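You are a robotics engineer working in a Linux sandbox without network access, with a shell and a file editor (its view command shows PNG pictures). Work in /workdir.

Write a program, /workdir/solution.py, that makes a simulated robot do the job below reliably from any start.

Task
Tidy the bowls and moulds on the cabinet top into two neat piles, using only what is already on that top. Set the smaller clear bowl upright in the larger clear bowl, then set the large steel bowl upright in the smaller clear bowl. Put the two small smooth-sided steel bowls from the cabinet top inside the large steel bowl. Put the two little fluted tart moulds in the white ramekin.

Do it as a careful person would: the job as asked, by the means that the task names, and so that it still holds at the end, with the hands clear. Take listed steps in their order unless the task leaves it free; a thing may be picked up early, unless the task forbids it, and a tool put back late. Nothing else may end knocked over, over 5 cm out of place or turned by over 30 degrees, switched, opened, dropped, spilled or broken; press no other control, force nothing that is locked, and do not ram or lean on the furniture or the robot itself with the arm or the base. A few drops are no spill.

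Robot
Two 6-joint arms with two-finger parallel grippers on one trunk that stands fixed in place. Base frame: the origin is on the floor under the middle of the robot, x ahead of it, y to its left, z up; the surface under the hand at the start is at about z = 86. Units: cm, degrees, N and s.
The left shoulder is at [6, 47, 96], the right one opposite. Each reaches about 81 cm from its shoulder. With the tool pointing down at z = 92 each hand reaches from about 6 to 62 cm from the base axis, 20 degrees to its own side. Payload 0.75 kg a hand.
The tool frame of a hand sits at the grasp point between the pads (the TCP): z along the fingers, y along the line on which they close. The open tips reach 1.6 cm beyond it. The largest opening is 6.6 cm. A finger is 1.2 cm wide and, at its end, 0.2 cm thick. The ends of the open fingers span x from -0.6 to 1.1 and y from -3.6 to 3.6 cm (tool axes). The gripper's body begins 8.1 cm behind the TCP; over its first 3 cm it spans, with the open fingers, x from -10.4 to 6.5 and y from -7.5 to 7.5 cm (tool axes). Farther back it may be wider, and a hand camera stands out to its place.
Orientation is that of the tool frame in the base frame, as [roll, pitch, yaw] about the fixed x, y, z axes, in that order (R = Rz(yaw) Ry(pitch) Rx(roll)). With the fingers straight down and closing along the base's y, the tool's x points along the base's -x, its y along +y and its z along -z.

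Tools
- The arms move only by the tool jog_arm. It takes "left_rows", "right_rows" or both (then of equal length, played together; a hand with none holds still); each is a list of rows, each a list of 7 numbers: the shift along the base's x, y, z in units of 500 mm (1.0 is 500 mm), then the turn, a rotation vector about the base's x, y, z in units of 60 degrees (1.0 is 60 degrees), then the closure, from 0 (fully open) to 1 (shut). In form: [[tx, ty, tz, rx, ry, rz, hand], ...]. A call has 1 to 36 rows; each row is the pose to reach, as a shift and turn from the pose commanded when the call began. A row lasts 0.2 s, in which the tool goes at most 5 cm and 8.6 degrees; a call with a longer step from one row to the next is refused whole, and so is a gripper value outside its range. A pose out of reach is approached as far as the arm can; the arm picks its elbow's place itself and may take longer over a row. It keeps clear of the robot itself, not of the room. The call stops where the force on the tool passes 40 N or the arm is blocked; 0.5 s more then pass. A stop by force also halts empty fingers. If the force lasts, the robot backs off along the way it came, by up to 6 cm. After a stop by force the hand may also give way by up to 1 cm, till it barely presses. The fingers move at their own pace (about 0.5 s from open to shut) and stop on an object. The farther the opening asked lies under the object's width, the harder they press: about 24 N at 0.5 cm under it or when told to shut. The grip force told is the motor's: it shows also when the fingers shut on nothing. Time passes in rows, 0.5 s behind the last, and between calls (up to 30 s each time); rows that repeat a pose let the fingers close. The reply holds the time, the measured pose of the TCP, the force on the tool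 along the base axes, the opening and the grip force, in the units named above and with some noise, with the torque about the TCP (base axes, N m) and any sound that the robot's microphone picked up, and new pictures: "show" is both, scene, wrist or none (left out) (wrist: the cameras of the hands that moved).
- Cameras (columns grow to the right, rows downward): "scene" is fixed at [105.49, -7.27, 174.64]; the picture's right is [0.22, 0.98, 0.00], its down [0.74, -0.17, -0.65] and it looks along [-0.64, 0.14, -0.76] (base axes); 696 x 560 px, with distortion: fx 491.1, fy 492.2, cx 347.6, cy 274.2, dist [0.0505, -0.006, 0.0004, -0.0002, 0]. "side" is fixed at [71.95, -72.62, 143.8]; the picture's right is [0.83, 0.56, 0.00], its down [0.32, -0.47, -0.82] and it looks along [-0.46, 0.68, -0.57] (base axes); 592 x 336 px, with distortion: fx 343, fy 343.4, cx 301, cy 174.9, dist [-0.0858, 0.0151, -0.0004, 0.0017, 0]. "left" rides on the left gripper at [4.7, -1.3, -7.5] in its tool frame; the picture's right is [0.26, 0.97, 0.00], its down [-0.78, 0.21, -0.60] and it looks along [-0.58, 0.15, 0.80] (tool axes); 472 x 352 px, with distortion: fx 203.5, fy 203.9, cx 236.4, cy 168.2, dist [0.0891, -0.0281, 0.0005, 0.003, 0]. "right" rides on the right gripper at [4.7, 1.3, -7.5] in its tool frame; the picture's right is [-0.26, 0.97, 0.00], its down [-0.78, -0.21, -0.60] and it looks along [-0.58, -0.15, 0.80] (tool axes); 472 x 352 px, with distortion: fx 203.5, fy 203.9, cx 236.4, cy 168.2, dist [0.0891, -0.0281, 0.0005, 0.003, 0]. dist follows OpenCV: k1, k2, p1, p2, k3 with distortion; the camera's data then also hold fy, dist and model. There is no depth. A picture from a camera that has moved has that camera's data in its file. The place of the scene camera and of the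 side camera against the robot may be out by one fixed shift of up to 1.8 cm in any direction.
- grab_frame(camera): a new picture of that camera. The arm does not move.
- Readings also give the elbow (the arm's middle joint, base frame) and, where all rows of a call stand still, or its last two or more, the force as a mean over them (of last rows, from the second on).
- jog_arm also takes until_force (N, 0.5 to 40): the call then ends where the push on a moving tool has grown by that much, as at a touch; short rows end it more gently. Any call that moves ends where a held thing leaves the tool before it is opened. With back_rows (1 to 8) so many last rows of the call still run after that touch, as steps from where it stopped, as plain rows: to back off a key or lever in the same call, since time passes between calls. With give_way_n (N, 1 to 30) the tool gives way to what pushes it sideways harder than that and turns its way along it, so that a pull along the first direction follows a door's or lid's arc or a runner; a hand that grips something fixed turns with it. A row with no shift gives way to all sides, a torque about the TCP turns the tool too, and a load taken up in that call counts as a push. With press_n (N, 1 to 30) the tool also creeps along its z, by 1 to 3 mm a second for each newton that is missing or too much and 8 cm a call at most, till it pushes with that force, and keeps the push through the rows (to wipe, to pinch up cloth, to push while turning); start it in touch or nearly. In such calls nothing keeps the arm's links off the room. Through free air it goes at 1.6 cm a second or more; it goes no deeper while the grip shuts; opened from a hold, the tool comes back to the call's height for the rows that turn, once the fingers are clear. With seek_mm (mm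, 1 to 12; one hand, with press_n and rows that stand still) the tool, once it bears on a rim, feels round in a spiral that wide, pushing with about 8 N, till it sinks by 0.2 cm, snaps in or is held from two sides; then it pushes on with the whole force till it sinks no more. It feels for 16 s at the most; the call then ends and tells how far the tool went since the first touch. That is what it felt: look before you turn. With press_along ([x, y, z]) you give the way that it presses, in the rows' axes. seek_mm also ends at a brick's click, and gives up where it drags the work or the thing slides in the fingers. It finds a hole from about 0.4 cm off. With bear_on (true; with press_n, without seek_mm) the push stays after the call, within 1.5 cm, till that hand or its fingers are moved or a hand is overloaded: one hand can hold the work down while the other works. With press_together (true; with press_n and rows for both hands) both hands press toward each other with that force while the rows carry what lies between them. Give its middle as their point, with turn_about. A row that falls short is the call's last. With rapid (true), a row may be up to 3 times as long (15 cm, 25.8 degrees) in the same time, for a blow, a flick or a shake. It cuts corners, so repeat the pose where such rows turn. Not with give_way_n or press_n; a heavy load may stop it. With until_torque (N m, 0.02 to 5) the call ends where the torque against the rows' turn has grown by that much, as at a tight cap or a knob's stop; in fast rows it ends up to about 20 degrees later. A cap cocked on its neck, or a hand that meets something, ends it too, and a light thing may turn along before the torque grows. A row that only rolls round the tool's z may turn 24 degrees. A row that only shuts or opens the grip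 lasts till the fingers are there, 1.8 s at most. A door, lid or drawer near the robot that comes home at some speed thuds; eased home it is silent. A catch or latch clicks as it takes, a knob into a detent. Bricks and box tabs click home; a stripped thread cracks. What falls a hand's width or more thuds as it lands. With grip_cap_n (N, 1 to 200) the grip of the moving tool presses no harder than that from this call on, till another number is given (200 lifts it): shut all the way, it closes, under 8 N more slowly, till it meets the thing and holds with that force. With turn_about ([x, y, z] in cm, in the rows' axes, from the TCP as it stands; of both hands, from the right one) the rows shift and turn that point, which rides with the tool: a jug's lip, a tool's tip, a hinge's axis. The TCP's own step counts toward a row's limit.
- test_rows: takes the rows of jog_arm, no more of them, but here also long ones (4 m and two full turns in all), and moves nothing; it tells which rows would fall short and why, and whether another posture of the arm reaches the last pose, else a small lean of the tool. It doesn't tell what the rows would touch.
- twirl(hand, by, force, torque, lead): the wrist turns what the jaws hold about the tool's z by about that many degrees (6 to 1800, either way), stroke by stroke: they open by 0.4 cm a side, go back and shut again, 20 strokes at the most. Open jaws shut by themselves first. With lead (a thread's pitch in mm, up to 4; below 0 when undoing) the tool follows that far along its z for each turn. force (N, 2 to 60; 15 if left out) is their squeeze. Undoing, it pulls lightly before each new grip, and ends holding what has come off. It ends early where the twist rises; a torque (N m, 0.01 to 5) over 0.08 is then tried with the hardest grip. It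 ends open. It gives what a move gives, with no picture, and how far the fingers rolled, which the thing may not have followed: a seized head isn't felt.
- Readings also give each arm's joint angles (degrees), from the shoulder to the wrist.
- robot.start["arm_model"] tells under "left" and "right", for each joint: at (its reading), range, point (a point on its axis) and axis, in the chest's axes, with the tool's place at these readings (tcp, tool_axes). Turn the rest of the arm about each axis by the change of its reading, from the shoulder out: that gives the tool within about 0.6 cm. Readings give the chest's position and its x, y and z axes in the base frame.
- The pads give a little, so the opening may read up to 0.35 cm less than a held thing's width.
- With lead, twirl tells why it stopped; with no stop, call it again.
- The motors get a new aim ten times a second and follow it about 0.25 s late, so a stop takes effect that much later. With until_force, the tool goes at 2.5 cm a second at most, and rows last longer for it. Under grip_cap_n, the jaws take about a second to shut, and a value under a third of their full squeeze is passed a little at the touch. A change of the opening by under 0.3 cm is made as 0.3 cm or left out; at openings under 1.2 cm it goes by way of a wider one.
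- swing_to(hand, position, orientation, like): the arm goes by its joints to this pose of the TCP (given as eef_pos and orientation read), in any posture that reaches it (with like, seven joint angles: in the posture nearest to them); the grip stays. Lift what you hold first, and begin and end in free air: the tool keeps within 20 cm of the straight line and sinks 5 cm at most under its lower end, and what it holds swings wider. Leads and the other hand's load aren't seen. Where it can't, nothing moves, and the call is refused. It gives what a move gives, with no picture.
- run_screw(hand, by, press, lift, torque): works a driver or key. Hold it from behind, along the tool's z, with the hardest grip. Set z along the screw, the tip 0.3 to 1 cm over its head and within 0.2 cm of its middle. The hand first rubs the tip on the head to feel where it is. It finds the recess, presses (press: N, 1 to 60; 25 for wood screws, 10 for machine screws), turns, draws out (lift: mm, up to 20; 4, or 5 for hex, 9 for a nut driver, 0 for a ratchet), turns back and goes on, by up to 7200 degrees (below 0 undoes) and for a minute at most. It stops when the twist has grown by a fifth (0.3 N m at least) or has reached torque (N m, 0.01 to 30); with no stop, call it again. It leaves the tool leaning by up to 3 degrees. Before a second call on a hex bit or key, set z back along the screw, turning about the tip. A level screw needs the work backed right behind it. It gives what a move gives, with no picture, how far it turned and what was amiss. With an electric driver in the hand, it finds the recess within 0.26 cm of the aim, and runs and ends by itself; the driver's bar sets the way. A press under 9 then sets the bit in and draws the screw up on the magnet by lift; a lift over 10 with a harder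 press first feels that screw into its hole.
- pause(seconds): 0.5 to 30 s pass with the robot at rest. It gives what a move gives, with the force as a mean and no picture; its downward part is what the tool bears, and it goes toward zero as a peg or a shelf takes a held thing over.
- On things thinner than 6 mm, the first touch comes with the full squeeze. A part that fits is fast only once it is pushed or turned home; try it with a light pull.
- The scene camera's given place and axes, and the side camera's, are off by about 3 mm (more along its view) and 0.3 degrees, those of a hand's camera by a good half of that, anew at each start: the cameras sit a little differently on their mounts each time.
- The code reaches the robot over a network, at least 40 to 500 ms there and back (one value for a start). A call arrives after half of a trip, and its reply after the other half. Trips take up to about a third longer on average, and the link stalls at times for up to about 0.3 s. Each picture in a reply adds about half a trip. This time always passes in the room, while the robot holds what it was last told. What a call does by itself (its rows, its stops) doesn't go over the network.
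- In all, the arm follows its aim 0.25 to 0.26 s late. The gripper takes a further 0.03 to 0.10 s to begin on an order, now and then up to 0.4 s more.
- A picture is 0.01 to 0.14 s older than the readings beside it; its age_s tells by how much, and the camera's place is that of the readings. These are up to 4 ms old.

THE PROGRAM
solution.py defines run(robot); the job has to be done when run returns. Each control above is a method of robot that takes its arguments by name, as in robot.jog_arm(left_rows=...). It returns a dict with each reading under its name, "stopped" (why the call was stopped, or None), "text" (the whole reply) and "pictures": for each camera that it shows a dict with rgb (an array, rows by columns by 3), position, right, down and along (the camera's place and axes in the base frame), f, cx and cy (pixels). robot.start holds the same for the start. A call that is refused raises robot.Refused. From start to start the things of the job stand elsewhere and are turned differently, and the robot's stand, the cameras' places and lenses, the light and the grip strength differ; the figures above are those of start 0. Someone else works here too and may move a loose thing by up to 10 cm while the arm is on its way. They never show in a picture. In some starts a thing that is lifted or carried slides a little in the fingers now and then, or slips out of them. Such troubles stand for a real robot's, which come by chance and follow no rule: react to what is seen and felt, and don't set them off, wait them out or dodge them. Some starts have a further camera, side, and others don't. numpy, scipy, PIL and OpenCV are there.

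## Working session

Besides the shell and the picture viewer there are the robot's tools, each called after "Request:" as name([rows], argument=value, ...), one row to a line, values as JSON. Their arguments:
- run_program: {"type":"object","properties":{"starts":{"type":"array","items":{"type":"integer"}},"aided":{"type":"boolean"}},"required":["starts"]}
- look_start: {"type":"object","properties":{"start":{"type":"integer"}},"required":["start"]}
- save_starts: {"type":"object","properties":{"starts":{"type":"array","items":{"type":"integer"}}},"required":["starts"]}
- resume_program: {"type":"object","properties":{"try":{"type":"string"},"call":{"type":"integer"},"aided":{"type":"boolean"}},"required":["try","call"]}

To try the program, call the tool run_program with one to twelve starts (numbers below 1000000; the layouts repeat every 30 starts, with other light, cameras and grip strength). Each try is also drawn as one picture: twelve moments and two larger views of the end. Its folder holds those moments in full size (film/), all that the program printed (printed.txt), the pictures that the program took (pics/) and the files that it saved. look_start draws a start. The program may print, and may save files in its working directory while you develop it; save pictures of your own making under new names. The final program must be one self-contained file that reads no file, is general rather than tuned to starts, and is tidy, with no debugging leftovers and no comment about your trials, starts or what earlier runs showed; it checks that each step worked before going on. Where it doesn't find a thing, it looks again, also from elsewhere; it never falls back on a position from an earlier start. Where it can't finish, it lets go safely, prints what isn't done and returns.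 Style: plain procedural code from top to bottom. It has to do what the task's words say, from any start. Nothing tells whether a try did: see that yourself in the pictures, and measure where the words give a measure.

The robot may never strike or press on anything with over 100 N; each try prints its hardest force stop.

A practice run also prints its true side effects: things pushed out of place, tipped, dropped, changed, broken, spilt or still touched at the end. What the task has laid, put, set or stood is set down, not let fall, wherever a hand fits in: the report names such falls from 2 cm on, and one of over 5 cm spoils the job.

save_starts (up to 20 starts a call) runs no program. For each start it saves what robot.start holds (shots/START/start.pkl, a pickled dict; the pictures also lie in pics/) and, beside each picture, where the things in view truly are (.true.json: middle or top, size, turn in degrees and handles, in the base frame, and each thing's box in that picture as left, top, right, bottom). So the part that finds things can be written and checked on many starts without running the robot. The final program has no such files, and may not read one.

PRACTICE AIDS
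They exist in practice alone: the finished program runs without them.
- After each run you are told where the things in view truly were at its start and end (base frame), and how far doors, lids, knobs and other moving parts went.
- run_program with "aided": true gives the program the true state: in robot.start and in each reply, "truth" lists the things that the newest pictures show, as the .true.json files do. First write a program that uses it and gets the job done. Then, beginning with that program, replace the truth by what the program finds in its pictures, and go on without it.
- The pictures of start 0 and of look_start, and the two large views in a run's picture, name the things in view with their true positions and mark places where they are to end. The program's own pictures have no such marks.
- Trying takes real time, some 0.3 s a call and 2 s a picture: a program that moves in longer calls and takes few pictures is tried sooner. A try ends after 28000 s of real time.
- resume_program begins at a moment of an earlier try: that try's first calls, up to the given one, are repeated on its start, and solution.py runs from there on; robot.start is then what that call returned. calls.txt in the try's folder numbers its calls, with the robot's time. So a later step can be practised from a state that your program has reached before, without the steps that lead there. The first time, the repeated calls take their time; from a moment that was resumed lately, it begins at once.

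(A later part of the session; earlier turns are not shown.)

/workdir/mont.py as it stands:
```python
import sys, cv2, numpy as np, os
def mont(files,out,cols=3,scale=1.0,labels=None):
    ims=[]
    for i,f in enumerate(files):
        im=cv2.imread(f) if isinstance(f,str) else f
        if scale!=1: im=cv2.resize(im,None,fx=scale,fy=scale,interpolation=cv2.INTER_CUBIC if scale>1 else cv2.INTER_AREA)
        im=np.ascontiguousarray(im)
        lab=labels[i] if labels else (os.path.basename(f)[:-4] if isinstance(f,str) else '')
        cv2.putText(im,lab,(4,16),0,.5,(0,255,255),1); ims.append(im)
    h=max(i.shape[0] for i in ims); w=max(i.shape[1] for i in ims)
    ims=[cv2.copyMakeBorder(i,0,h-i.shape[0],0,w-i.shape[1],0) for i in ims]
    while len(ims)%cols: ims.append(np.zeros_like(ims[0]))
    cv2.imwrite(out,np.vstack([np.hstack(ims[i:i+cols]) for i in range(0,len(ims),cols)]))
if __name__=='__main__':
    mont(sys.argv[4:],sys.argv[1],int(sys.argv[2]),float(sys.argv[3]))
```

```bash
cd /workdir; cat job.py
```

```text
from sight import *
ABSENT, SEEN, SURE = -2.0, 2.0, 4.0
GRIP_DOUBT = np.array([0.35, 0.2, 0.4, 4.0, 7.0, 7.0])
VANTAGES = [(40, 18, 0), (54, 30, 25), (52, 10, 35)]

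# ---------------------------------------------------------------- finding

def face(stack):
    """The thing by which a stack is told best."""
    return next((thing for thing in stack if thing['kind'] not in GLASS), stack[0])


def move_stack(stack, place):
    shift = (place - face(stack)['at']) * [1, 1, 0]
    for thing in stack:
        thing['at'] = thing['at'] + shift


def held_pose(arm):
    return hand_pose(arm) @ np.linalg.inv(arm['grip'])


def fixed_views(job):
    views = []
    for camera, shift in job['camera_shifts'].items():
        view = make_view(job['robot'].grab_frame(camera=camera)['pictures'][camera], camera)
        view['pose'] = shifted(view['pose'], shift)
        for arm in job['arms'].values():
            hide_arm(view, hand_pose(arm), arm['elbow'], arm['shoulder'])
        views.append(view)
    return views


def hand_view(job, arm):
    view = make_view(job['robot'].grab_frame(camera=arm['side'])['pictures'][arm['side']], arm['side'])
    view['mount'] = np.linalg.inv(arm['reading']) @ view['pose']
    view['pose'] = hand_pose(arm) @ view['mount']
    hide_fingers(view, hand_pose(arm), arm['width'])
    return view


def uncluttered(job, view, stack, kind):
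    """The view without the opaque things of other stacks and, where glass is sought, without glare."""
    view = dict(view, clear=view['clear'].copy())
    others = [(thing['kind'], make_pose(thing['at'])) for thing in standing(job, stack)]
    others += [(arm['held'][0]['kind'], held_pose(arm)) for arm in job['arms'].values()
               if arm['held'] and arm['held'] is not stack]
    for other, pose in others:
        if other not in GLASS:
            hide(view, apply(pose, shell_points(other)), 2)
    if kind in GLASS:
        view['clear'] *= blur(view['picture']['rgb'].max(2), 2) < 240
    return view


def best_near(views, kind, place):
    score, shift = climb(lambda shifts: evidence(views, kind, make_pose(place + shifts @ np.eye(2, 3))), 0.4 * np.eye(2))
    return score, place + np.r_[shift, 0]


def locate(job, views, stack):
    """Evidence for the stack and its place: near the last one, else anywhere on the top where there is room."""
    thing, kind = face(stack), face(stack)['kind']
    views = [uncluttered(job, view, stack, kind) for view in views]
    score, place = best_near(views, kind, thing['at']) if thing['found'] else (-np.inf, thing['at'])
    if score < SURE:
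        places = grid(np.arange(24, 86, 0.6), np.arange(-56, 56, 0.6), [thing['at'][2]])
        places = places[room(places, stack[0]['kind'], standing(job, stack)) > -3]
        best = best_near(views, kind, places[evidence(views, kind, make_pose(places)).argmax()])
        if best[0] > max(score + SURE, SEEN):
            score, place = best
    return score, place


def update(job, views, stack, slack):
    """Bring the stack's place up to date. True if it stands within slack of where it stood."""
    score, place = locate(job, views, stack)
    stayed = stack[0]['found'] and score > ABSENT and length(place - face(stack)['at']) < slack
    if not stayed:
        move_stack(stack, place)
    for thing in stack:
        thing['found'] = score > ABSENT
    return stayed


def survey(job, views, slack=0.0):
    """Update all stacks, the plainest first, so that they can be left out when the others are sought."""
    order = list(KINDS)
    for stack in sorted(job['stacks'], key=lambda stack: (not stack[0]['found'], order.index(face(stack)['kind']))):
        if not any(stack is arm['held'] for arm in job['arms'].values()):
            update(job, views, stack, slack)


def align_side_camera(job):
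    """Add the side camera to the fixed ones, shifted so that it agrees with the scene camera."""
    job['camera_shifts']['side'] = np.zeros(3)
    view = fixed_views(job)[-1]
    marks = [(uncluttered(job, view, stack, stack[0]['kind']), stack[0]) for stack in job['stacks'] if stack[0]['found']]
    score, shift = climb(lambda shifts: sum((evidence([seen], thing['kind'], make_pose(thing['at'] + shifts))
                                             for seen, thing in marks), 0.0), np.diag([1.0, 1.0, 0.4]))
    job['camera_shifts']['side'] = -shift
    if score < 3 * SURE:
        del job['camera_shifts']['side']


def sight(job, arm, view, stack, thing):
    """Where the hand's camera shows this thing of the stack, or None. A sighting also corrects the arm's model."""
    kind, middle = thing['kind'], 0.8 * rim(thing['kind'])[1] * UP
    to_hand = np.linalg.inv(hand_pose(arm))
    known = thing['at'] + middle
    slope = (apply(hand_pose(arm, 0.01 * np.eye(9)), apply(to_hand, known[None]))[:, 0] - known).T / 0.01
    doubt = slope @ arm['doubt'] @ slope.T
    views = [uncluttered(job, view, stack, kind)]
    if cues(views[0], kind, make_pose([thing['at']]))[0, 0] < 0.3:
        return None
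    score, shift = climb(lambda shifts: evidence(views, kind, make_pose(thing['at'] + shifts)), doubt + 0.3 * np.eye(3))
    if score < SEEN:
        return None
    ray = (known - view['pose'][:3, 3]) / length(known - view['pose'][:3, 3])
    gain = arm['doubt'] @ slope.T @ np.linalg.inv(doubt + 0.3 ** 2 * np.eye(3) + 0.8 ** 2 * np.outer(ray, ray))
    arm['error'], arm['doubt'] = arm['error'] - gain @ shift, arm['doubt'] - gain @ slope @ arm['doubt']
    view['pose'] = hand_pose(arm) @ view['mount']
    seen = apply(hand_pose(arm) @ to_hand, (known + shift)[None])[0]
    return seen + ray * (known[2] - seen[2]) / ray[2] - middle


def calibrate(job, arm, view, *but):
    """Correct the arm's model by the opaque things that its camera shows."""
    arm['doubt'] = arm['doubt'] + np.diag((0.08 * ARM_DOUBT) ** 2)
    for stack in job['stacks']:
        if stack[0]['found'] and face(stack)['kind'] not in GLASS and not any(stack is other for other in but):
            sight(job, arm, view, stack, face(stack))


def refine(job, arm, view, stack):
    """Take the stack's place from the hand's camera. False if that doesn't show it."""
    calibrate(job, arm, view, stack)
    place = sight(job, arm, view, stack, face(stack))
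    if place is not None:
        move_stack(stack, place)
    return place is not None


def still_there(job, arm, view, stack):
    return refine(job, arm, view, stack) or update(job, fixed_views(job), stack, 1.0)


def held_views(job, arm):
    """The hand's view and, as glass is too faint for that alone, the fixed ones if it holds glass."""
    kind = arm['held'][0]['kind']
    return [hand_view(job, arm)] + [uncluttered(job, view, arm['held'], kind)
                                    for view in (fixed_views(job) if kind in GLASS else [])]


def measure_grip(arm, views):
    """Evidence that the thing is in the hand, and the grip after it has turned and slid in the fingers."""
    kind, hand, thing = arm['held'][0]['kind'], hand_pose(arm), np.linalg.inv(arm['grip'])

    def slipped(changes):
        return make_pose(changes[..., :3], Rotation.from_rotvec(changes[..., 3:], degrees=True).as_matrix()) @ thing

    score, change = climb(lambda changes: evidence(views, kind, hand @ slipped(changes)), np.diag(GRIP_DOUBT ** 2))
    return score, np.linalg.inv(slipped(change))


def overlook(job, arm, vantage):
    """The view from high above the top, on this arm's side."""
    x, y, lean = vantage
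    arm['opening'] = MAX_OPENING
    fly(job, arm, make_pose([x, y * np.sign(arm['shoulder'][1]), TOP + 25], euler('Y', -lean) @ DOWN))
    view = hand_view(job, arm)
    calibrate(job, arm, view)
    return view


def look_again(job, wanted):
    """Look from more and more places till one of the wanted stacks is found."""
    views = []
    for vantage in VANTAGES:
        if not any(stack[0]['found'] for stack in wanted):
            for arm in job['arms'].values():
                views.append(overlook(job, arm, vantage))
                park(job, arm)
            survey(job, views + fixed_views(job))
    return [stack for stack in wanted if stack[0]['found']]


# ---------------------------------------------------------------- handling

def holding(arm):
    return 0.07 < arm['width'] < 1.5


def along_wall(kind, pose, grip):
    """The way up the wall that the hand at this pose pinches."""
    return pose[:3, :3] @ grip[:3, :3].T @ euler('X', -np.sign(grip[1, 3]) * KINDS[kind]['lean'])[:, 2]


def inspect(job, arm, kind, place, turn):
    """The view of a thing from the hand, turned as given and drawn back till the fingers don't hide it."""
    radius, height = rim(kind)
    backs = 2.2 * radius + 1.5 + np.arange(12.0)
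    poses = within_reach(arm, make_pose(place + height * UP - 0.6 * turn[:, 0] - np.outer(backs, turn[:, 2]), turn))
    rise = np.maximum(sunk(relief(standing(job), 2.5, False), poses, hand_points(arm['opening'])) + 2, 0)
    fly(job, arm, shifted(poses[rise.argmin()], rise.min() * UP))
    return hand_view(job, arm)


def pick_poses(thing, plan):
    """The hand's poses with the fingertips just above the rim, and down at the wall."""
    pick = make_pose(thing['at'], plan['pick'][:3, :3] @ plan['grip'][:3, :3].T) @ plan['grip']
    entry = shifted(pick, (KINDS[thing['kind']]['bite'] + 1.2) * along_wall(thing['kind'], pick, plan['grip']))
    return within_reach(plan['arm'], entry, pick), pick


def pick_up(job, stack, plan):
    """Pinch the thing's wall and lift it. False, with the hand empty and off the thing, if that didn't work."""
    arm, thing = plan['arm'], stack[0]
    arm['opening'] = gape = KINDS[thing['kind']]['gape']
    view = inspect(job, arm, thing['kind'], thing['at'], plan['pick'][:3, :3])
    if not still_there(job, arm, view, stack) or not follow(job, arm, pick_poses(thing, plan)[:1], 1.2):
        return False
    if not still_there(job, arm, hand_view(job, arm), stack):
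        return False
    entry, pick = pick_poses(thing, plan)
    settle(job, arm, entry, 3)
    astride = follow(job, arm, [pick], 0.8) and hand_pose(arm)[2, 3] < pick[2, 3] + 1.2
    if astride:
        settle(job, arm, pick, 1)
        set_fingers(job, arm, 0)
    if not astride or not holding(arm):
        set_fingers(job, arm, gape)
        follow(job, arm, [entry], 1.0)
        return False
    thing['found'], arm['held'], arm['grip'] = False, stack, plan['grip']
    follow(job, arm, [within_reach(arm, shifted(hand_pose(arm), 3 * UP), pick)], 1.0)
    return True


def carry(job, arm, put):
    """Bring the held thing over its place, keeping it low but clear of everything."""
    points = np.vstack([hand_points(0), apply(np.linalg.inv(arm['grip']), shell_points(arm['held'][0]['kind']))])
    heights, above = relief(standing(job), 2.0, False), put
    for _ in range(3):
        above = within_reach(arm, shifted(above, max(sunk(heights, above, points) + 2, 0) * UP), put)
    return travel(job, arm, above, points, heights, 2.0) and holding(arm)


def lower(job, arm, put):
    """Straight down to put. False if the thing caught on something on the way."""
    high, low = (within_reach(arm, shifted(put, rise * UP), put)
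                 for rise in (hand_pose(arm)[2, 3] - put[2, 3], min(hand_pose(arm)[2, 3] - put[2, 3], 3.5)))
    if not follow(job, arm, [high, low], 0.8) or hand_pose(arm)[2, 3] > low[2, 3] + 1.2:
        return False
    settle(job, arm, low, 3)
    return follow(job, arm, [put], 0.7) and hand_pose(arm)[2, 3] < put[2, 3] + 1.2


def let_go(job, arm, seat):
    """Open the fingers just enough and draw them up off the wall. A finger can wedge between two
    rims; if the thing comes up with it, it is set back and the finger is eased toward its middle."""
    thing, place = arm['held'][0], held_pose(arm)[:3, 3]
    thing['at'] = np.array([place[0], place[1], TOP])
    out = 1.7 * (along_wall(thing['kind'], hand_pose(arm), arm['grip']) + UP)
    set_fingers(job, arm, RELEASE)
    hand = hand_pose(arm)
    inward = (place - hand[:3, 3]) * [1, 1, 0] / length((place - hand[:3, 3])[:2])
    follow(job, arm, [within_reach(arm, shifted(hand, out), hand)], 0.8)
    for ease in (0.8, 1.4):
        views = held_views(job, arm)
        if measure_grip(arm, views)[0] < max(best_near(views, thing['kind'], seat)[0], 0) + SEEN:
            break
        eased = shifted(hand, np.array([np.zeros(3), ease * inward, ease * inward + 3.4 * UP]))
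        follow(job, arm, within_reach(arm, eased, hand), 0.6)
    arm['held'], hand = None, hand_pose(arm)
    follow(job, arm, [within_reach(arm, shifted(hand, max(TOP + rim('big')[1] + 3 - hand[2, 3], 1) * UP), hand)], 1.5)


def put_down(job, arm, pile, spot):
    """Set the held thing into the pile, or with an empty pile onto the top at spot. False if it wasn't set down."""
    thing, kind = arm['held'][0], arm['held'][0]['kind']
    for attempt in range(4):
        there = pile[0]['found'] if pile else room(spot[None], kind, standing(job))[0] > -1.5
        cost, put, yaw = plan_put(arm, arm['grip'], target(job, kind, pile, spot))
        if not there or cost > FEASIBLE or not holding(arm):
            break
        if not carry(job, arm, put):
            continue
        views = held_views(job, arm)
        _, arm['grip'] = measure_grip(arm, views)
        if pile and not still_there(job, arm, views[0], pile):
            continue
        goal = target(job, kind, pile, spot)
        _, put, _ = plan_put(arm, arm['grip'], goal, yaw)
        seated = lower(job, arm, put)
        if holding(arm) and (seated or (attempt > 1 and hand_pose(arm)[2, 3] < put[2, 3] + 3)):
            let_go(job, arm, goal['seat'])
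            thing['found'] = not pile
            return True
    return False


def give_up_hold(job, arm):
    """Let go of what may still be held, once it is down on whatever lies under it."""
    if holding(arm):
        drop = sunk(relief(standing(job), 0), held_pose(arm), shell_points(arm['held'][0]['kind']))
        follow(job, arm, [shifted(hand_pose(arm), min(drop, 0) * UP)], 0.8)
    let_go(job, arm, held_pose(arm)[:3, 3])


def join_pile(job, stack, plan, set_down):
    """See where the thing that has left the hand is now, and count it to the pile if it lies there."""
    arm, pile, thing, kind = plan['arm'], plan['pile'], stack[0], stack[0]['kind']
    view = inspect(job, arm, kind, seat_in(pile), plan['put'][:3, :3])
    refine(job, arm, view, pile)
    park(job, arm)
    views = fixed_views(job)
    telling = [view] + views if face(pile)['kind'] in GLASS else [view]
    inside, place = best_near([uncluttered(job, each, pile, kind) for each in telling], kind, seat_in(pile))
    astray, _ = locate(job, views, stack)
    if astray < max(inside, SEEN) and (set_down or inside > SURE):
        thing.update(found=True, at=place if inside > SEEN else seat_in(pile), confirmed=inside > 0)
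        job['stacks'] = [other for other in job['stacks'] if other is not stack]
        pile.append(thing)
    return views


def transfer(job, stack, plan):
    """Carry out the plan as far as it goes; it ends with the hand empty and parked, and all places up to date."""
    arm, views = plan['arm'], None
    if pick_up(job, stack, plan):
        if holding(arm):
            _, arm['grip'] = measure_grip(arm, held_views(job, arm))
            survey(job, fixed_views(job), 1.0)
        set_down = put_down(job, arm, plan['pile'], plan['spot'])
        if not set_down and not put_down(job, arm, [], stack[0]['at']):
            give_up_hold(job, arm)
        if plan['pile'] and plan['pile'][0]['found'] and not stack[0]['found']:
            views = join_pile(job, stack, plan, set_down)
    park(job, arm)
    survey(job, views or fixed_views(job))


def add_to_pile(job, pile, kind):
    """Bring one more thing of this kind into the pile."""
    count = len(pile)
    for _ in range(6):
        loose = look_again(job, [stack for stack in job['stacks'] if stack[0]['kind'] == kind])
        if not loose or not look_again(job, [pile]):
            break
        loose.sort(key=lambda stack: (stack[0]['tries'] // 3, length(stack[0]['at'] - pile[0]['at'])))
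        for stack in loose:
            plan = plan_step(job, stack, pile)
            if plan:
                stack[0]['tries'] += 1
                transfer(job, stack, plan)
                break
        if not plan or len(pile) > count:
            break
    return len(pile) > count


def take_stock(job):
    """Find the things, and tie the side camera and both arms to the scene camera."""
    for arm in job['arms'].values():
        park(job, arm)
    survey(job, fixed_views(job))
    if 'side' in job['robot'].start['pictures']:
        align_side_camera(job)
        survey(job, fixed_views(job))
    for arm in job['arms'].values():
        overlook(job, arm, VANTAGES[0])
        park(job, arm)
    rims = [thing['at'] + ring(rim(thing['kind'])[0], 0, 16) for thing in standing(job)]
    job['known_top'] = cv2.convexHull(np.vstack(rims + [[[50, 0, TOP]]])[:, :2].astype(np.float32))


def run(robot):
    kinds = [kind for base, contents in PILES.items() for kind in [base] + contents]
    job = dict(robot=robot, arms={side: new_arm(side) for side in SHOULDER}, camera_shifts={'scene': np.zeros(3)},
               stacks=[[dict(kind=kind, at=TOP * UP, found=False, tries=0)] for kind in kinds])
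    take_readings(job, robot.start)
    take_stock(job)
    for base, contents in PILES.items():
        pile = next(stack for stack in job['stacks'] if stack[0]['kind'] == base)
        for kind in contents:
            if not add_to_pile(job, pile, kind):
                break
        for thing in pile[1:]:
            if not thing['confirmed']:
                print(f"A {KINDS[thing['kind']]['name']} was set into its pile, but could not be made out there.")
        for kind in contents[len(pile) - 1:]:
            print(f"Not done: a {KINDS[kind]['name']} is not in the pile on the {KINDS[base]['name']}.")
```

```bash
cd /workdir; cat hb.py; echo ------; cat hb2.py; echo -----; cat logger.py; echo -----; cat data.py; echo -----; cat build.py; echo ----; cat train.py
```

```text
from vw import *
def cases(run):
    L=load(run);off,_=offset(L);out=[]
    for i,e in enumerate(L):
        for n in e['notes']:
            if n['f']=='plan_step' and n['r']: nominal=n['r']['grip']
        if e['tag'] in('held_views/hand_view','put_down/held_views/hand_view'):
            side=e['call']['camera'];fx={};j=i+1
            while 'camera' in(L[j]['call'] or {}): fx.setdefault(L[j]['call']['camera'],j);j+=1
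            arms={s:armat(e,s) for s in SHOULDER};arm=arms[side];arm['error']=L[j]['arms'][side]['error'];k=arm['held'][0]['kind']
            job=dict(arms=arms,stacks=e['stacks']);views=[]
            for cam,j in fx.items():
                v=view_of(L,j,cam)
                for a in arms.values(): hide_arm(v,hand_pose(a),np.array(e[a['side']+'_elbow']),a['shoulder'])
                views.append(uncluttered(job,v,arm['held'],k))
            hv=make_view(pic(e,side),side);H=hand_pose(arm);hv['pose']=H@np.linalg.inv(readpose(e,side))@hv['pose'];hide_fingers(hv,H,arm['width'])
            c=apply(H@np.linalg.inv(nominal),rim(k)[1]/2*UP[None])[0];t=nearest(e,k,c-off)
            yield dict(run=run,n=i,kind=k,gate='put' in e['tag'],H=H,nominal=nominal,hv=hv,fixed=views,true=np.array(t['centre'])+off,tilt=t['tilt'],arm=arm)
def wallframe(k,grip):
    inward=-np.sign(grip[1,3]);r,h=rim(k);W=euler('X',inward*KINDS[k]['lean'])
    return make_pose(np.array([0,-inward*r,h])-KINDS[k]['bite']/2*W[:,2],W)
def estimate(c,sig,hs,usehand=True,usefixed=True):
    k=c['kind'];W=wallframe(k,c['nominal']);base=c['H']@np.linalg.inv(c['nominal'])@W;Wi=np.linalg.inv(W)
    P=lambda x:base@make_pose(x[...,:3],Rotation.from_rotvec(x[...,3:6],degrees=True).as_matrix())@Wi
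    def rate(x):
        p=P(x);return (evidence([c['hv']],k,p) if usehand else 0)+(evidence(c['fixed'],k,shifted(p,x[:,6:])) if usefixed and c['fixed'] else 0)
    sc,x=climb(rate,np.diag(np.r_[sig,[hs]*3]**2));return sc,shifted(P(x),x[6:]),x
def err(c,p):
    d=apply(p,rim(c['kind'])[1]/2*UP[None])[0]-c['true'];return [length(d[:2]),d[2],np.degrees(np.arccos(p[2,2]))-c['tilt']]
if __name__=='__main__':
    R=[]
    for r in sorted(glob.glob('runs/009*'))[int(sys.argv[1])::2]:
        for c in cases(r):
            sig=[.3,.1,.35,2.5,5,8];o=dict(run=r,n=c['n'],kind=c['kind'],gate=c['gate'],nf=len(c['fixed']),nom=err(c,c['H']@np.linalg.inv(c['nominal']))+[0])
            for name,a in(('hand',(.01,True,False)),('fixed',(.4,False,True)),('both',(.4,True,True))):
                if name=='hand' or c['fixed']: sc,p,x=estimate(c,sig,*a);o[name]=err(c,p)+[sc];o['x'+name]=x
            R.append(o)
    pickle.dump(R,open(f'/tmp/hb{sys.argv[1]}.pkl','wb'))
------
import pickle,numpy as np
np.set_printoptions(precision=1,suppress=True,linewidth=200)
R=sum((pickle.load(open(f'/tmp/hb{i}.pkl','rb')) for i in(0,1)),[])
for k in('mid','steel','cup','mould'):
  for g in(False,True):
    S=[o for o in R if o['kind']==k and o['gate']==g and o['nf']];print(k,'gate' if g else 'lift',len(S),end=': ')
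    for m in [m for m in R[0] if m[0]!='x' and isinstance(R[0][m],list)]:
        E=np.array([o[m] for o in S if m in o])
        if len(E): print(m,'xy%.1f/%.1f/%.1f z%.1f±%.1f t%.0f±%.0f s%.0f/%.0f'%(*np.percentile(E[:,0],[50,90,100]),E[:,1].mean(),E[:,1].std(),E[:,2].mean(),E[:,2].std(),*np.percentile(E[:,3],[10,50])),end=' | ')
    print()
-----
import pickle, cv2, numpy as np, sys, copy
KN={20.0:'big',17.0:'mid',13.0:'steel',8.0:'ramekin',7.6:'cup',6.4:'mould'}
class Logged:
    def __init__(s,robot):
        s.r=robot; s.start=robot.start; s.Refused=robot.Refused; s.f=open('log.pkl','wb'); s.n=0; s.job=None; s.notes=[]
        s.last=robot.start; s.write(robot.start,None)
    def where(s):
        f=sys._getframe(2);o=[]
        while f:
            if 'job' in f.f_locals and isinstance(f.f_locals['job'],dict): s.job=f.f_locals['job'];o.append(f.f_code.co_name)
            f=f.f_back
        return [n for n in o[::-1] if n not in('run','add_to_pile','transfer','play','wrapper')]
    def write(s,r,call):
        e={k:v for k,v in s.last.items() if k not in('pictures','truth','arm_model')}
        e.update({k:v for k,v in r.items() if k not in('pictures','arm_model')})
        e['pictures']={c:dict(p,rgb=cv2.imencode('.png',p['rgb'],[16,1])[1]) for c,p in r.get('pictures',{}).items()}
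        e['tag']='/'.join(s.where()); e['call']=call; e['n']=s.n; e['notes']=s.notes; s.notes=[]
        if s.job: e['arms']=copy.deepcopy(s.job['arms']); e['stacks']=copy.deepcopy(s.job['stacks']); e['shifts']=dict(s.job['camera_shifts'])
        pickle.dump(e,s.f); s.f.flush(); s.n+=1; s.truth=r.get('truth')
    def jog_arm(s,**k):
        r=s.r.jog_arm(**k); s.last=r; s.write(r,k); return r
    def grab_frame(s,**k):
        r=s.r.grab_frame(**k); s.write(r,k); return r
def load(path,pics=True):
    L=[];f=open(path if path.endswith('.pkl') else path+'/log.pkl','rb')
    while True:
        try: e=pickle.load(f)
        except Exception: return L
        L.append(e)
def pic(e,cam):
    p=e['pictures'][cam]; return dict(p,rgb=cv2.imdecode(p['rgb'],1))
def objs(truth,kind=None):
    return [dict(t,kind=KN[t['size'][0]]) for t in truth or [] if 'centre' in t and 'size' in t and t['size'][0] in KN and kind in(None,KN[t['size'][0]])]
def watched(module,R,names):
    def slim(x):
        if isinstance(x,dict): return {k:slim(v) for k,v in x.items() if k in('kind','at','found','cost','grip','pick','put','spot','side','error','confirmed','pose','arm','seat')}
        if isinstance(x,(list,tuple)): return [slim(v) for v in x]
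        return copy.deepcopy(x) if isinstance(x,(np.ndarray,np.generic,float,int,str,bool,type(None))) else None
    def wrap(name,f):
        def wrapper(*a):
            before=slim(a);r=f(*a);R.notes.append(dict(f=name,before=before,after=slim(a),r=slim(r),by=sys._getframe(1).f_code.co_name));return r
        return wrapper
    for n in names: setattr(module,n,wrap(n,getattr(module,n)))
-----
from job import *
from logger import *
import json,glob,pickle,os,sys,time
np.set_printoptions(precision=2,suppress=True,linewidth=220)
def shot_things(s):
    G={};big=None
    for f in glob.glob(f'shots/{s}/pics/*.true.json'):
        T=json.load(open(f))['things']
        for t in objs(T):
            if abs(t['foot_top_z'][0]-86)<.3 and 20<t['centre'][0]<85 and abs(t['centre'][1])<60: G[(t['kind'],tuple(t['centre']))]=dict(kind=t['kind'],at=np.array([*t['centre'][:2],86.]))
        for t in T:
            if t['name']=='glass bowl' and t['size'][0]==8.1: big=t['top']
    G=list(G.values())
    if big and not any(t['kind']=='big' for t in G): G.append(dict(kind='big',at=np.array([*big[:2],86.])))
    return G
def shot(s): return pickle.load(open(f'shots/{s}/start.pkl','rb'))
def project(view,P):
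    x,y,z=apply(np.linalg.inv(view['pose']),P).T;return np.column_stack(pixels(view,x/np.maximum(z,.3),y/np.maximum(z,.3)))
def readpose(e,side): return make_pose(e[side+'_eef_pos'],euler('xyz',*e[side+'_orientation']))
def draw(view,items,scale=1,col=None):
    im=cv2.resize(view['picture']['rgb'][:,:,::-1]*(0.6+0.4*view['clear'][...,None]),None,fx=scale,fy=scale,interpolation=cv2.INTER_CUBIC).clip(0,255).astype(np.uint8)
    sp=ring(1,0,36)
    for kind,pose in items:
        r,z,seen=curves(kind,apply(np.linalg.inv(pose),view['pose'][None,:3,3]),sp)
        for i,c in ((0,(0,255,0)),(1,(0,0,255)),(3,(255,0,255))):
            for a,b in project(view,apply(pose,r[0,i,:,None]*sp+z[0,i,:,None]*UP))[seen[0,i]]:
                if abs(a)<3000 and abs(b)<3000: cv2.circle(im,(int((a+.5)*scale),int((b+.5)*scale)),1,c,-1)
    return im
def moved(x,about):
    x=np.atleast_2d(x)
    return make_pose(about+x[:,:3],Rotation.from_rotvec(x[:,3:6],degrees=True).as_matrix())@make_pose(-about)
def true_things(e):
    T=[t for t in objs(e.get('truth')) if 20<t['centre'][0]<85 and abs(t['centre'][1])<60 and t['centre'][2]>86]
    for t in e.get('truth') or []:
        for name,size,kind in(('glass bowl',8.1,'big'),('ramekin',4.9,'ramekin')):
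            if 'top' in t and t['name']==name and t['size'][0]==size and not any(x['kind']==kind for x in T):
                T.append(dict(kind=kind,centre=[*t['top'][:2],86+rim(kind)[1]/2],tilt=0))
    return T
_load=load
def load(run):
    L=_load(run);last={}
    for e in L:
        T=true_things(e)
        if not e.get('truth'): e['T']=[t for k in last for t in last[k]];continue
        for k in KINDS:
            now=[t for t in T if t['kind']==k]
            old=list(last.get(k,[]))
            for t in now:
                if old: old.pop(int(np.argmin([length(np.subtract(o['centre'],t['centre'])) for o in old])))
            last[k]=now+[dict(o,stale=True) for o in old][:(2 if k in('cup','mould') else 1)-len(now)]
        e['T']=[t for k in last for t in last[k]]
    return L
def true_items(e):
    return [(t['kind'],make_pose(np.array(t['centre'])-rim(t['kind'])[1]/2*UP),t['tilt']) for t in e['T']]
-----
import re,sys,shutil
m=open('motion.py').read();s=open('sight.py').read();j=open('job.py').read();w=open('weights.py').read()
cut=lambda t:(t[:t.index('# -----')],t[t.index('# -----'):])
(mh,mb),(sh,sb),(jh,jb)=cut(m),cut(s),cut(j)
strip=lambda h:'\n'.join(l for l in h.split('\n') if not l.startswith('from ')).strip('\n')
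out='\n\n'.join([mh.rstrip('\n'),strip(jh),strip(sh),w.strip('\n')])+'\n\n\n'+'\n\n\n'.join(x.strip('\n') for x in(mb,sb,jb))+'\n'
open('built.py','w').write(out)
shutil.copy('built.py' if sys.argv[1:]==['final'] else 'dev_solution.py','solution.py')
print(len(out.split('\n')),'lines; longest',max(map(len,out.split('\n'))))
----
from data import *
from scipy.optimize import minimize
from scipy.ndimage import maximum_filter
from scipy.special import expit,logsumexp
CON={'mid':'big','steel':'mid','cup':'steel','mould':'ramekin'}
OLD=[f'runs/006_start{s}' for s in(0,2,3,5,9,10,13,15,21,26)]
def chunk(v,k,P): return np.vstack([cues(v,k,P[i:i+1500]) for i in range(0,len(P),1500)])
def close(p,q): return length(p[:2,3]-q[:2,3])<3
def occl(v,items,kind,p0=None):
    v=dict(v,clear=v['clear'].copy())
    if kind in GLASS: v['clear']*=blur(v['picture']['rgb'].max(2),2)<240
    for k,p,_ in items:
        if k not in GLASS and (not close(p,p0) if p0 is not None else kind in GLASS): hide(v,apply(p,shell_points(k)),2)
    return v
def usable(items,k,p,near):
    mates=[(kk,q) for kk,q,_ in items if q is not p and close(p,q)]
    if k in GLASS: return all(kk in GLASS for kk,q in mates)
    if k in('cup','mould'): return not mates or (near and not any(kk==k and q[2,3]>p[2,3] for kk,q in mates))
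    return True
def positives(v,items,kind,rng,near,src):
    out=[]
    for k,p,tl in items:
        ray=v['pose'][:3,3]-p[:3,3];dist=length(ray);ray/=dist
        if k!=kind or tl>(5 if near else 8) or not usable(items,k,p,near) or (near and dist>50) or ray[2]<(.5 if near else .42): continue
        d=rng.normal(size=(70,3))*rng.choice([.15,.35,.7],(70,1));d[0]=0
        if not near: d[:,2]=0
        F=cues(occl(v,items,k,p),k,shifted(p,d+near*1.5*np.outer(d@ray,ray)))
        if F[0,0]>.3: out.append((F,d,src,p))
    return out
def negatives(v,items,kind,w,near):
    c=v['pose'][:3,3];h=max(min(c[2]-86,30),12);box=(c[0]-h,c[0]+h,c[1]-h,c[1]+h) if near else (22,86,-56,56);step=h/32 if near else .7
    xs,ys=np.arange(box[0],box[1],step),np.arange(box[2],box[3],step)
    G=grid(xs,ys,[86.]);vm=occl(v,items,kind);F=chunk(vm,kind,make_pose(G));sc=F@w
    for k,p,_ in items:
        if k==kind: sc[length(G[:,:2]-p[:2,3])<(2 if p[2,3]<86.3 else 9)]=-99
    sc[F[:,0]<.1]=-99
    m=sc.reshape(len(xs),-1);pk=np.flatnonzero((maximum_filter(m,3)==m).ravel()&(sc>-99));pk=pk[np.argsort(-sc[pk])][:12 if near else 25]
    ok=np.flatnonzero(sc>-99);out=[F[pk],F[np.random.choice(ok,4)]] if len(ok) else [F[:0]]
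    for k,p,_ in items:
        if near or kind in('mid','steel'):
            same=[q for kk,q,_ in items if kk==kind and length(q[:2,3]-p[:2,3])<4]
            if (CON.get(kind)==k and not same) or (k==kind in('cup','mould') and len(same)==1 and p[2,3]>86.25):
                F=cues(vm,kind,shifted(p,np.random.normal(size=(300,3))*[.5,.5,0]+KINDS[k]['seat']*UP));out.append(F[np.argsort(-F@w)[:2]])
    return np.vstack(out)
def fit(Pos,N,lam=1.0,l2=.006):
    A=np.array([p[0] for p in Pos]).astype(float);D=np.array([p[1] for p in Pos]);N=N.astype(float)
    T=np.exp(-.5*(D**2).sum(2)/.13**2);T/=T.sum(1,keepdims=True);P=np.einsum('nk,nkf->nf',T,A)
    def f(w):
        sp=P@w;sn=N@w;vp=P[:,0];vn=np.maximum(N[:,0],.3)
        a=np.logaddexp(0,4*vp-sp);b=np.logaddexp(0,sn+2*vn);S=A@w;Z=logsumexp(S,1)
        g=-expit(4*vp-sp)@P+.25*expit(sn+2*vn)@N+lam*(np.einsum('nk,nkf->f',np.exp(S-Z[:,None]),A)-P.sum(0))
        return (a.sum()+.25*b.sum()+lam*(Z-sp).sum())/len(P)+l2*w@w/20,g/len(P)+l2*w/10
    return minimize(f,np.zeros(A.shape[2]),jac=True,method='L-BFGS-B').x
def report(k,Pos,Neg,w):
    sp=np.array([(p[0]@w).max() for p in Pos]);e=np.array([length(p[1][(p[0]@w).argmax()]) for p in Pos]);sn=np.sort(Neg@w)[::-1]
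    print(k,len(sp),'pos',np.percentile(sp,[0,2,10,50]).round(1),'neg',sn[[0,3,10,50]].round(1),'err',np.percentile(e,[50,90,99]).round(2).tolist(),flush=True)
def refit(v,items,W,c,sig,x0,near,spread):
    vv=dict(v,pose=np.linalg.inv(moved(x0,c)[0])@v['pose'])
    use=[(k,p,occl(vv,items,k,p)['clear']) for k,p,tl in items if tl<5 and usable(items,k,p,near)]
    use=[(k,p,m) for k,p,m in use if cues(dict(vv,clear=m),k,p[None])[0,0]>.1]
    if not use: return x0,0
    sc,x=climb(lambda X:sum(np.logaddexp(cues(dict(v,clear=m),k,moved(X+x0,c)@p)@W[k],-5) for k,p,m in use)-.5*(((X+x0)/sig)**2).sum(1),np.diag((sig*spread)**2));return x+x0,sc
def far_views(C,W,runs,redo):
    sig=np.array([.8,.8,.8,.2,.2,.2]);done=set()
    def fin(key,cam,p,items,e):
        v=make_view(p,cam);c=v['pose'][:3,3]
        for s in SHOULDER: hide_arm(v,readpose(e,s),np.array(e[s+'_elbow']),SHOULDER[s])
        if key not in C or (redo and key not in done): C[key]=refit(v,items,W,c,sig,C.get(key,np.zeros(6)),False,.4 if key in C else 1)[0]
        done.add(key);v['pose']=np.linalg.inv(moved(C[key],c)[0])@v['pose'];return v
    for s in sorted(map(int,os.listdir('shots'))):
        S=shot(s);items=[(t['kind'],make_pose(t['at']),0) for t in shot_things(s)]
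        for cam in('scene','side'):
            if cam in S['pictures']: yield (s,cam),fin((s,cam),cam,S['pictures'][cam],items,S),items
    for run in runs:
        for e in load(run):
            for cam in('scene','side'):
                old=e['tag']=='survey' and not(run[-6:]=='start0' and 170<e['n']<360)
                if cam in e['pictures'] and (old or e['tag'].endswith('join_pile/fixed_views') or e['tag']=='take_stock/fixed_views' and e['n']<6):
                    items=true_items(e)
                    if len(items)>=6: yield (run,e['n'],cam),fin((run,cam),cam,pic(e,cam),items,e),items
def near_views(C,W,runs,redo):
    O=pickle.load(open('wfit2.pkl','rb'));sig=np.array([.7,.7,.7,3,3,3])
    for run in runs:
        L=load(run)
        for e in L:
            for side in SHOULDER:
                key=(run,e['n'])
                if side not in e['pictures'] or not e['n']: continue
                if run in OLD and (e['tag'] not in('dest','hover','entry','after') or key not in O or max(s[1] for s in O[key]['ss'])<4): continue
                if run not in OLD and e['arms'][side]['held']: continue
                v=make_view(pic(e,side),side);hand=readpose(e,side);hide_fingers(v,hand,e[side+'_opening']);items=true_items(e);c=hand[:3,3]
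                if key not in C:
                    if run in OLD: C[key]=O[key]['x']
                    else:
                        arm=dict(e['arms'][side],error=L[e['n']+1]['arms'][side]['error']);M=hand@np.linalg.inv(hand_pose(arm))
                        x0=np.r_[apply(M,c[None])[0]-c,Rotation.from_matrix(M[:3,:3]).as_rotvec(degrees=True)];x0[:2]+=frame_shift(L)
                        C[key]=refit(v,items,W,c,sig*2,x0,True,.25)[0]
                elif redo: C[key]=refit(v,items,W,c,sig*1.5,C[key],True,.2)[0]
                v['pose']=np.linalg.inv(moved(C[key],c)[0])@v['pose'];yield key,v,items
def frame_shift(L):
    e=[e for e in L if 'overlook' in e['tag']][0];T=true_items([e for e in L if 'scene' in e['pictures'] and e['n']][0])
    return np.median([min((s[0]['at'][:2]-p[:2,3] for k,p,_ in T if k==s[0]['kind']),key=length,default=np.zeros(2)) for s in e['stacks']],0)
if __name__=='__main__':
    m=sys.argv[1];near=m=='hand';rng=np.random.default_rng(0);runs=OLD+sorted(r for g in sys.argv[2:] for r in glob.glob(f'runs/{g}*'))
    if os.path.exists(f'w_{m}.pkl'): W,_,_,C=pickle.load(open(f'w_{m}.pkl','rb'))
    else:
        C=pickle.load(open('fit_near.pkl' if near else 'fit_far.pkl','rb'))[3];W={k:np.array([-15,16,14,0,0,8,0,0,0,0,0,0,0,6,3,0,8*(k in GLASS),0,0,-12.]) for k in KINDS}
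    Neg={k:[] for k in KINDS}
    for rnd in range(3):
        Pos={k:[] for k in KINDS}
        for i,(key,v,items) in enumerate((near_views if near else far_views)(C,W,runs,rnd==1)):
            for k in KINDS:
                Pos[k]+=positives(v,items,k,rng,near,key)
                if i%3==rnd: Neg[k].append(negatives(v,items,k,W[k],near))
        for k in KINDS:
            W[k]=fit(Pos[k],np.vstack(Neg[k]))
            if rnd==2: report(k,Pos[k],np.vstack(Neg[k]),W[k])
    pickle.dump((W,Pos,Neg,C),open(f'w_{m}.pkl','wb'))
```

```bash
cd /workdir; cat an.py; echo ------; cat cup2.py; echo -----; cat tr.py; echo ----; cat vw.py; ls runs; ls runs/009* | head -30
```

```text
from tr import *
def offset(L):
    e=[e for e in L if 'overlook' in e['tag']][0];T=[x for x in L if x['T']][0]
    D=[(s[0]['at']-foot(nearest(T,s[0]['kind'],s[0]['at']))) for s in e['stacks'] if s[0]['found']]
    return np.median(D,0),np.array(D)
def armat(e,side): return dict(e['arms'][side],joints=joints(new_arm(side),readpose(e,side)[None])[0],width=e[side+'_opening'])
def held(e,side,grip=None,err=None):
    arm=armat(e,side)
    if grip is not None: arm['grip']=grip
    if err is not None: arm['error']=err
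    P=held_pose(arm);k=arm['held'][0]['kind'];c=apply(P,rim(k)[1]/2*UP[None])[0]
    return k,c,np.degrees(np.arccos(P[2,2])),hand_pose(arm)
def summary(run):
    L=load(run);off,D=offset(L);print(run,'off',off[:2],'spread %.2f'%length(D-off).max())
    line=''
    for i,e in enumerate(L):
        for n in e['notes']:
            if n['f']=='plan_step' and n['r']:
                if line: print(line)
                side=n['r']['arm']['side'];line=f" {e['n']} {n['before'][1][0]['kind']} {side[0]}{'*' if n['r']['spot'] is not None else ''}";plan=n['r']
            if n['f']=='measure_grip' and n['by']!='let_go':
                p=L[i-1];g=n['r'][1] if n['r'] else n['after'][1]['grip']
                k,c,tl,H=held(p,side,g);t=nearest(p,k,c-off);d=c-off-t['centre']
                line+=f" g{length(d[:2]):.1f},{d[2]:.1f},{tl:.0f}({t['tilt']})"+(f"s{n['r'][0]:.0f}" if n['r'] else '')
            if n['by']=='let_go': line+=f" {n['f'][0]}{n['r'][0]:.0f}"
            if n['by']=='join_pile' and n['f'] in('best_near','locate'): line+=f" {'in' if n['f'][0]=='b' else 'out'}{n['r'][0]:.0f}"
            if n['f'] in('pick_up','put_down','lower','carry') and not n['r']: line+=f" !{n['f']}"
        if e['stopped']: line+=f" STOP{e['n']}"
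        if e['tag'].endswith('let_go/set_fingers'):
            p=L[i-1];k,c,tl,H=held(p,side);t=nearest(p,k,c-off);base=[b for b in p['T'] if b['kind']==('ramekin' if k=='mould' else 'big')][0]
            u=np.subtract(t['centre'],H[:3,3]-off)[:2];u/=length(u);R=np.array([u,[-u[1],u[0]]])
            t2=min([x for x in L[min(i+4,len(L)-1)]['T'] if x['kind']==k],key=lambda x:length(np.subtract(x['centre'],t['centre'])))
            line+=f" | est{R@(c[:2]-(plan['pile'] and e and face([s for s in e['stacks'] if s[0]['kind']==base['kind']][0])['at'][:2] if 0 else c[:2]-(c[:2]-([s for s in e['stacks'] if s[0]['kind']==base['kind']][0][-1]['at'][:2]))))} true{R@np.subtract(t['centre'],base['centre'])[:2]} tilt{t['tilt']} fall{t['centre'][2]-t2['centre'][2]:.1f} end z{t2['centre'][2]} t{t2['tilt']}"
    print(line)
if __name__=='__main__':
    np.set_printoptions(precision=1)
    for g in sys.argv[1:]:
        for r in sorted(glob.glob('runs/'+g+'*')): summary(r)
------
from an import *
np.set_printoptions(precision=1)
for r in sorted(r for g in sys.argv[2:] for r in glob.glob(f'runs/{g}*')):
    L=load(r);off,_=offset(L);K=sys.argv[1]
    for i,e in enumerate(L):
        if e['tag'].endswith('let_go/set_fingers'):
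            side=[s for s in SHOULDER if s+'_rows' in e['call']][0];arm=e['arms'][side]
            C=sorted([t for t in L[i-1]['T'] if t['kind']==K],key=lambda t:t['centre'][2])
            if arm['held'][0]['kind']==K and length(np.subtract(C[0]['centre'],C[1]['centre'])[:2])<3:
                k,c,tl,H=held(L[i-1],side);P=[s for s in e['stacks'] if s[0]['kind']==('big' if K=='cup' else 'ramekin')][0]
                u=(c-H[:3,3])[:2];u/=length(u);R=np.array([u,[-u[1],u[0]]])
                seq=[sorted([t for t in L[j]['T'] if t['kind']==K],key=lambda t:t['centre'][2]) for j in(i-2,i-1,i,i+1,-1)]
                print(r[5:],'lean',R@H[:2,2],'est',R@(c-P[-1]['at'])[:2],'z%.1f t%.0f |'%(c[2],tl),' '.join(f"{R@np.subtract(s[-1]['centre'],s[0]['centre'])[:2]}z{s[-1]['centre'][2]}t{s[-1]['tilt']}" for s in seq).replace('  ',' '))
-----
from data import *
def nearest(e,kind,at):
    T=[t for t in e['T'] if t['kind']==kind]
    if not T: return None
    return min(T,key=lambda t:length((np.array(t['centre'])-at)*[1,1,.5]))
def foot(t): return np.array(t['centre'])-rim(t['kind'])[1]/2*UP
def trace(run,a=0,b=9999):
    L=load(run)
    for e in L[a:b]:
        for n in e['notes']:
            f=n['f']
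            if f=='sight':
                th=n['before'][4];(n['r'] is not None or n['by']=='refine') and print('      sight',th['kind'],None if n['r'] is None else (n['r']-th['at'])[:2],'sc %.1f'%sc if n['r'] is not None else '',n['by'])
            elif f=='climb': sc=n['r'][0]
            elif f=='best_near' and n['by']=='let_go': print('      rest %.1f'%n['r'][0])
            elif f=='locate':
                st=n['before'][2];th=face(st);t=nearest(e,th['kind'],n['r'][1]);print('      locate',th['kind'],'%.1f'%n['r'][0],n['r'][1][:2],'err',(n['r'][1]-foot(t))[:2],n['by'])
            elif f=='best_near' and n['by']=='join_pile': print('      inside %.1f'%n['r'][0],n['r'][1])
            elif f=='measure_grip':
                g0,g1=(n['before'][0]['grip'],n['r'][1]) if n['r'] else (n['before'][1]['grip'],n['after'][1]['grip']);d=np.linalg.inv(g1)@g0
                print('      grip sc %.1f'%sc,d[:3,3],Rotation.from_matrix(d[:3,:3]).as_rotvec(degrees=True))
            elif f=='plan_step': print('      plan',n['r'] and (n['before'][1][0]['kind'],n['r']['arm']['side'],round(n['r']['cost'],1),n['r']['spot']))
            elif f!='best_near': print('     ',f,n['r'] if f!='join_pile' else '')
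        c=e['call'] or {}
        if 'camera' in c: print(e['n'],e['tag'],c['camera']);continue
        for side in SHOULDER:
            if side+'_rows' in c:
                arm=dict(e['arms'][side],joints=joints(new_arm(side),readpose(e,side)[None])[0])
                print(e['n'],e['tag'],side,len(c[side+'_rows']),hand_pose(arm)[:3,3],'w %.2f'%e[side+'_opening'],'F',np.array(e[side+'_ft_force']).round(0),e['stopped'] or '',[(t['kind'],foot(t),t['tilt']) for t in e['T'] if arm['held'] and t['kind']==arm['held'][0]['kind']][:1] if e.get('truth') else '')
if __name__=='__main__': trace('runs/'+sys.argv[1],*map(int,sys.argv[2:]))
----
from an import *
from mont import mont
def view_of(L,n,cam,post=True):
    e=L[n];v=make_view(pic(e,cam),cam)
    if cam in SHOULDER:
        arm=armat(e,cam)
        if post: arm['error']=L[n+1]['arms'][cam]['error']
        H=hand_pose(arm);v['pose']=H@np.linalg.inv(readpose(e,cam))@v['pose'];hide_fingers(v,H,e[cam+'_opening'])
    else: v['pose']=shifted(v['pose'],e['shifts'][cam])
    return v
def shown(L,n):
    e=L[n];cam=e['call']['camera'];v=view_of(L,n,cam);m=n+1
    while 'camera' in (L[m]['call'] or {}) and m<len(L)-1 and not L[m]['notes']: m+=1
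    items=[(t['kind'],make_pose(t['at'])) for s in L[m]['stacks'] if s[0]['found'] for t in s if t['kind'] not in GLASS or face(s) is t]
    for side in SHOULDER:
        a=armat(e,side)
        if a['held']:
            g=[x['r'][1] for x in L[m]['notes'] if x['f']=='measure_grip'];a['grip']=g[0] if g else a['grip']
            if side==cam: a['error']=L[n+1]['arms'][cam]['error']
            items.append((a['held'][0]['kind'],held_pose(a)))
    im=draw(v,items,1.3 if cam in SHOULDER else 1.6)
    return im if cam in SHOULDER else im[170:627,250:863] if cam=='scene' else im[60:517,150:763]
if __name__=='__main__':
    ims=[];labs=[]
    for a in sys.argv[1:]:
        run,ns=a.split(':');L=load('runs/'+run.replace('_','_start'))
        for n in ns.split(','):
            if not n.isdigit():
                tag,n0=n.split('@');n=next(e['n'] for e in L[int(n0):] if tag in e['tag'] and 'camera' in e['call'])
            ims.append(shown(L,int(n)));labs.append(f"{run}:{n} {L[int(n)]['tag']}")
    mont(ims,'v/a.png',3 if len(ims)>4 else 2,1,labs)
003_start0
004_start0
005_start1
005_start2
005_start8
006_start0
006_start10
006_start13
006_start15
006_start2
006_start21
006_start26
006_start3
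006_start5
006_start9
007_start3
007_start36
008_start36
009_start31
009_start32
009_start34
009_start36
009_start37
009_start38
009_start40
009_start47
009_start50
009_start51
009_start52
009_start58
runs/009_start31:
calls.txt
film
film.png
log.pkl
pics
printed.txt
solution.py

runs/009_start32:
calls.txt
film
film.png
log.pkl
pics
printed.txt
solution.py

runs/009_start34:
calls.txt
film
film.png
log.pkl
pics
printed.txt
solution.py

runs/009_start36:
calls.txt
film
```

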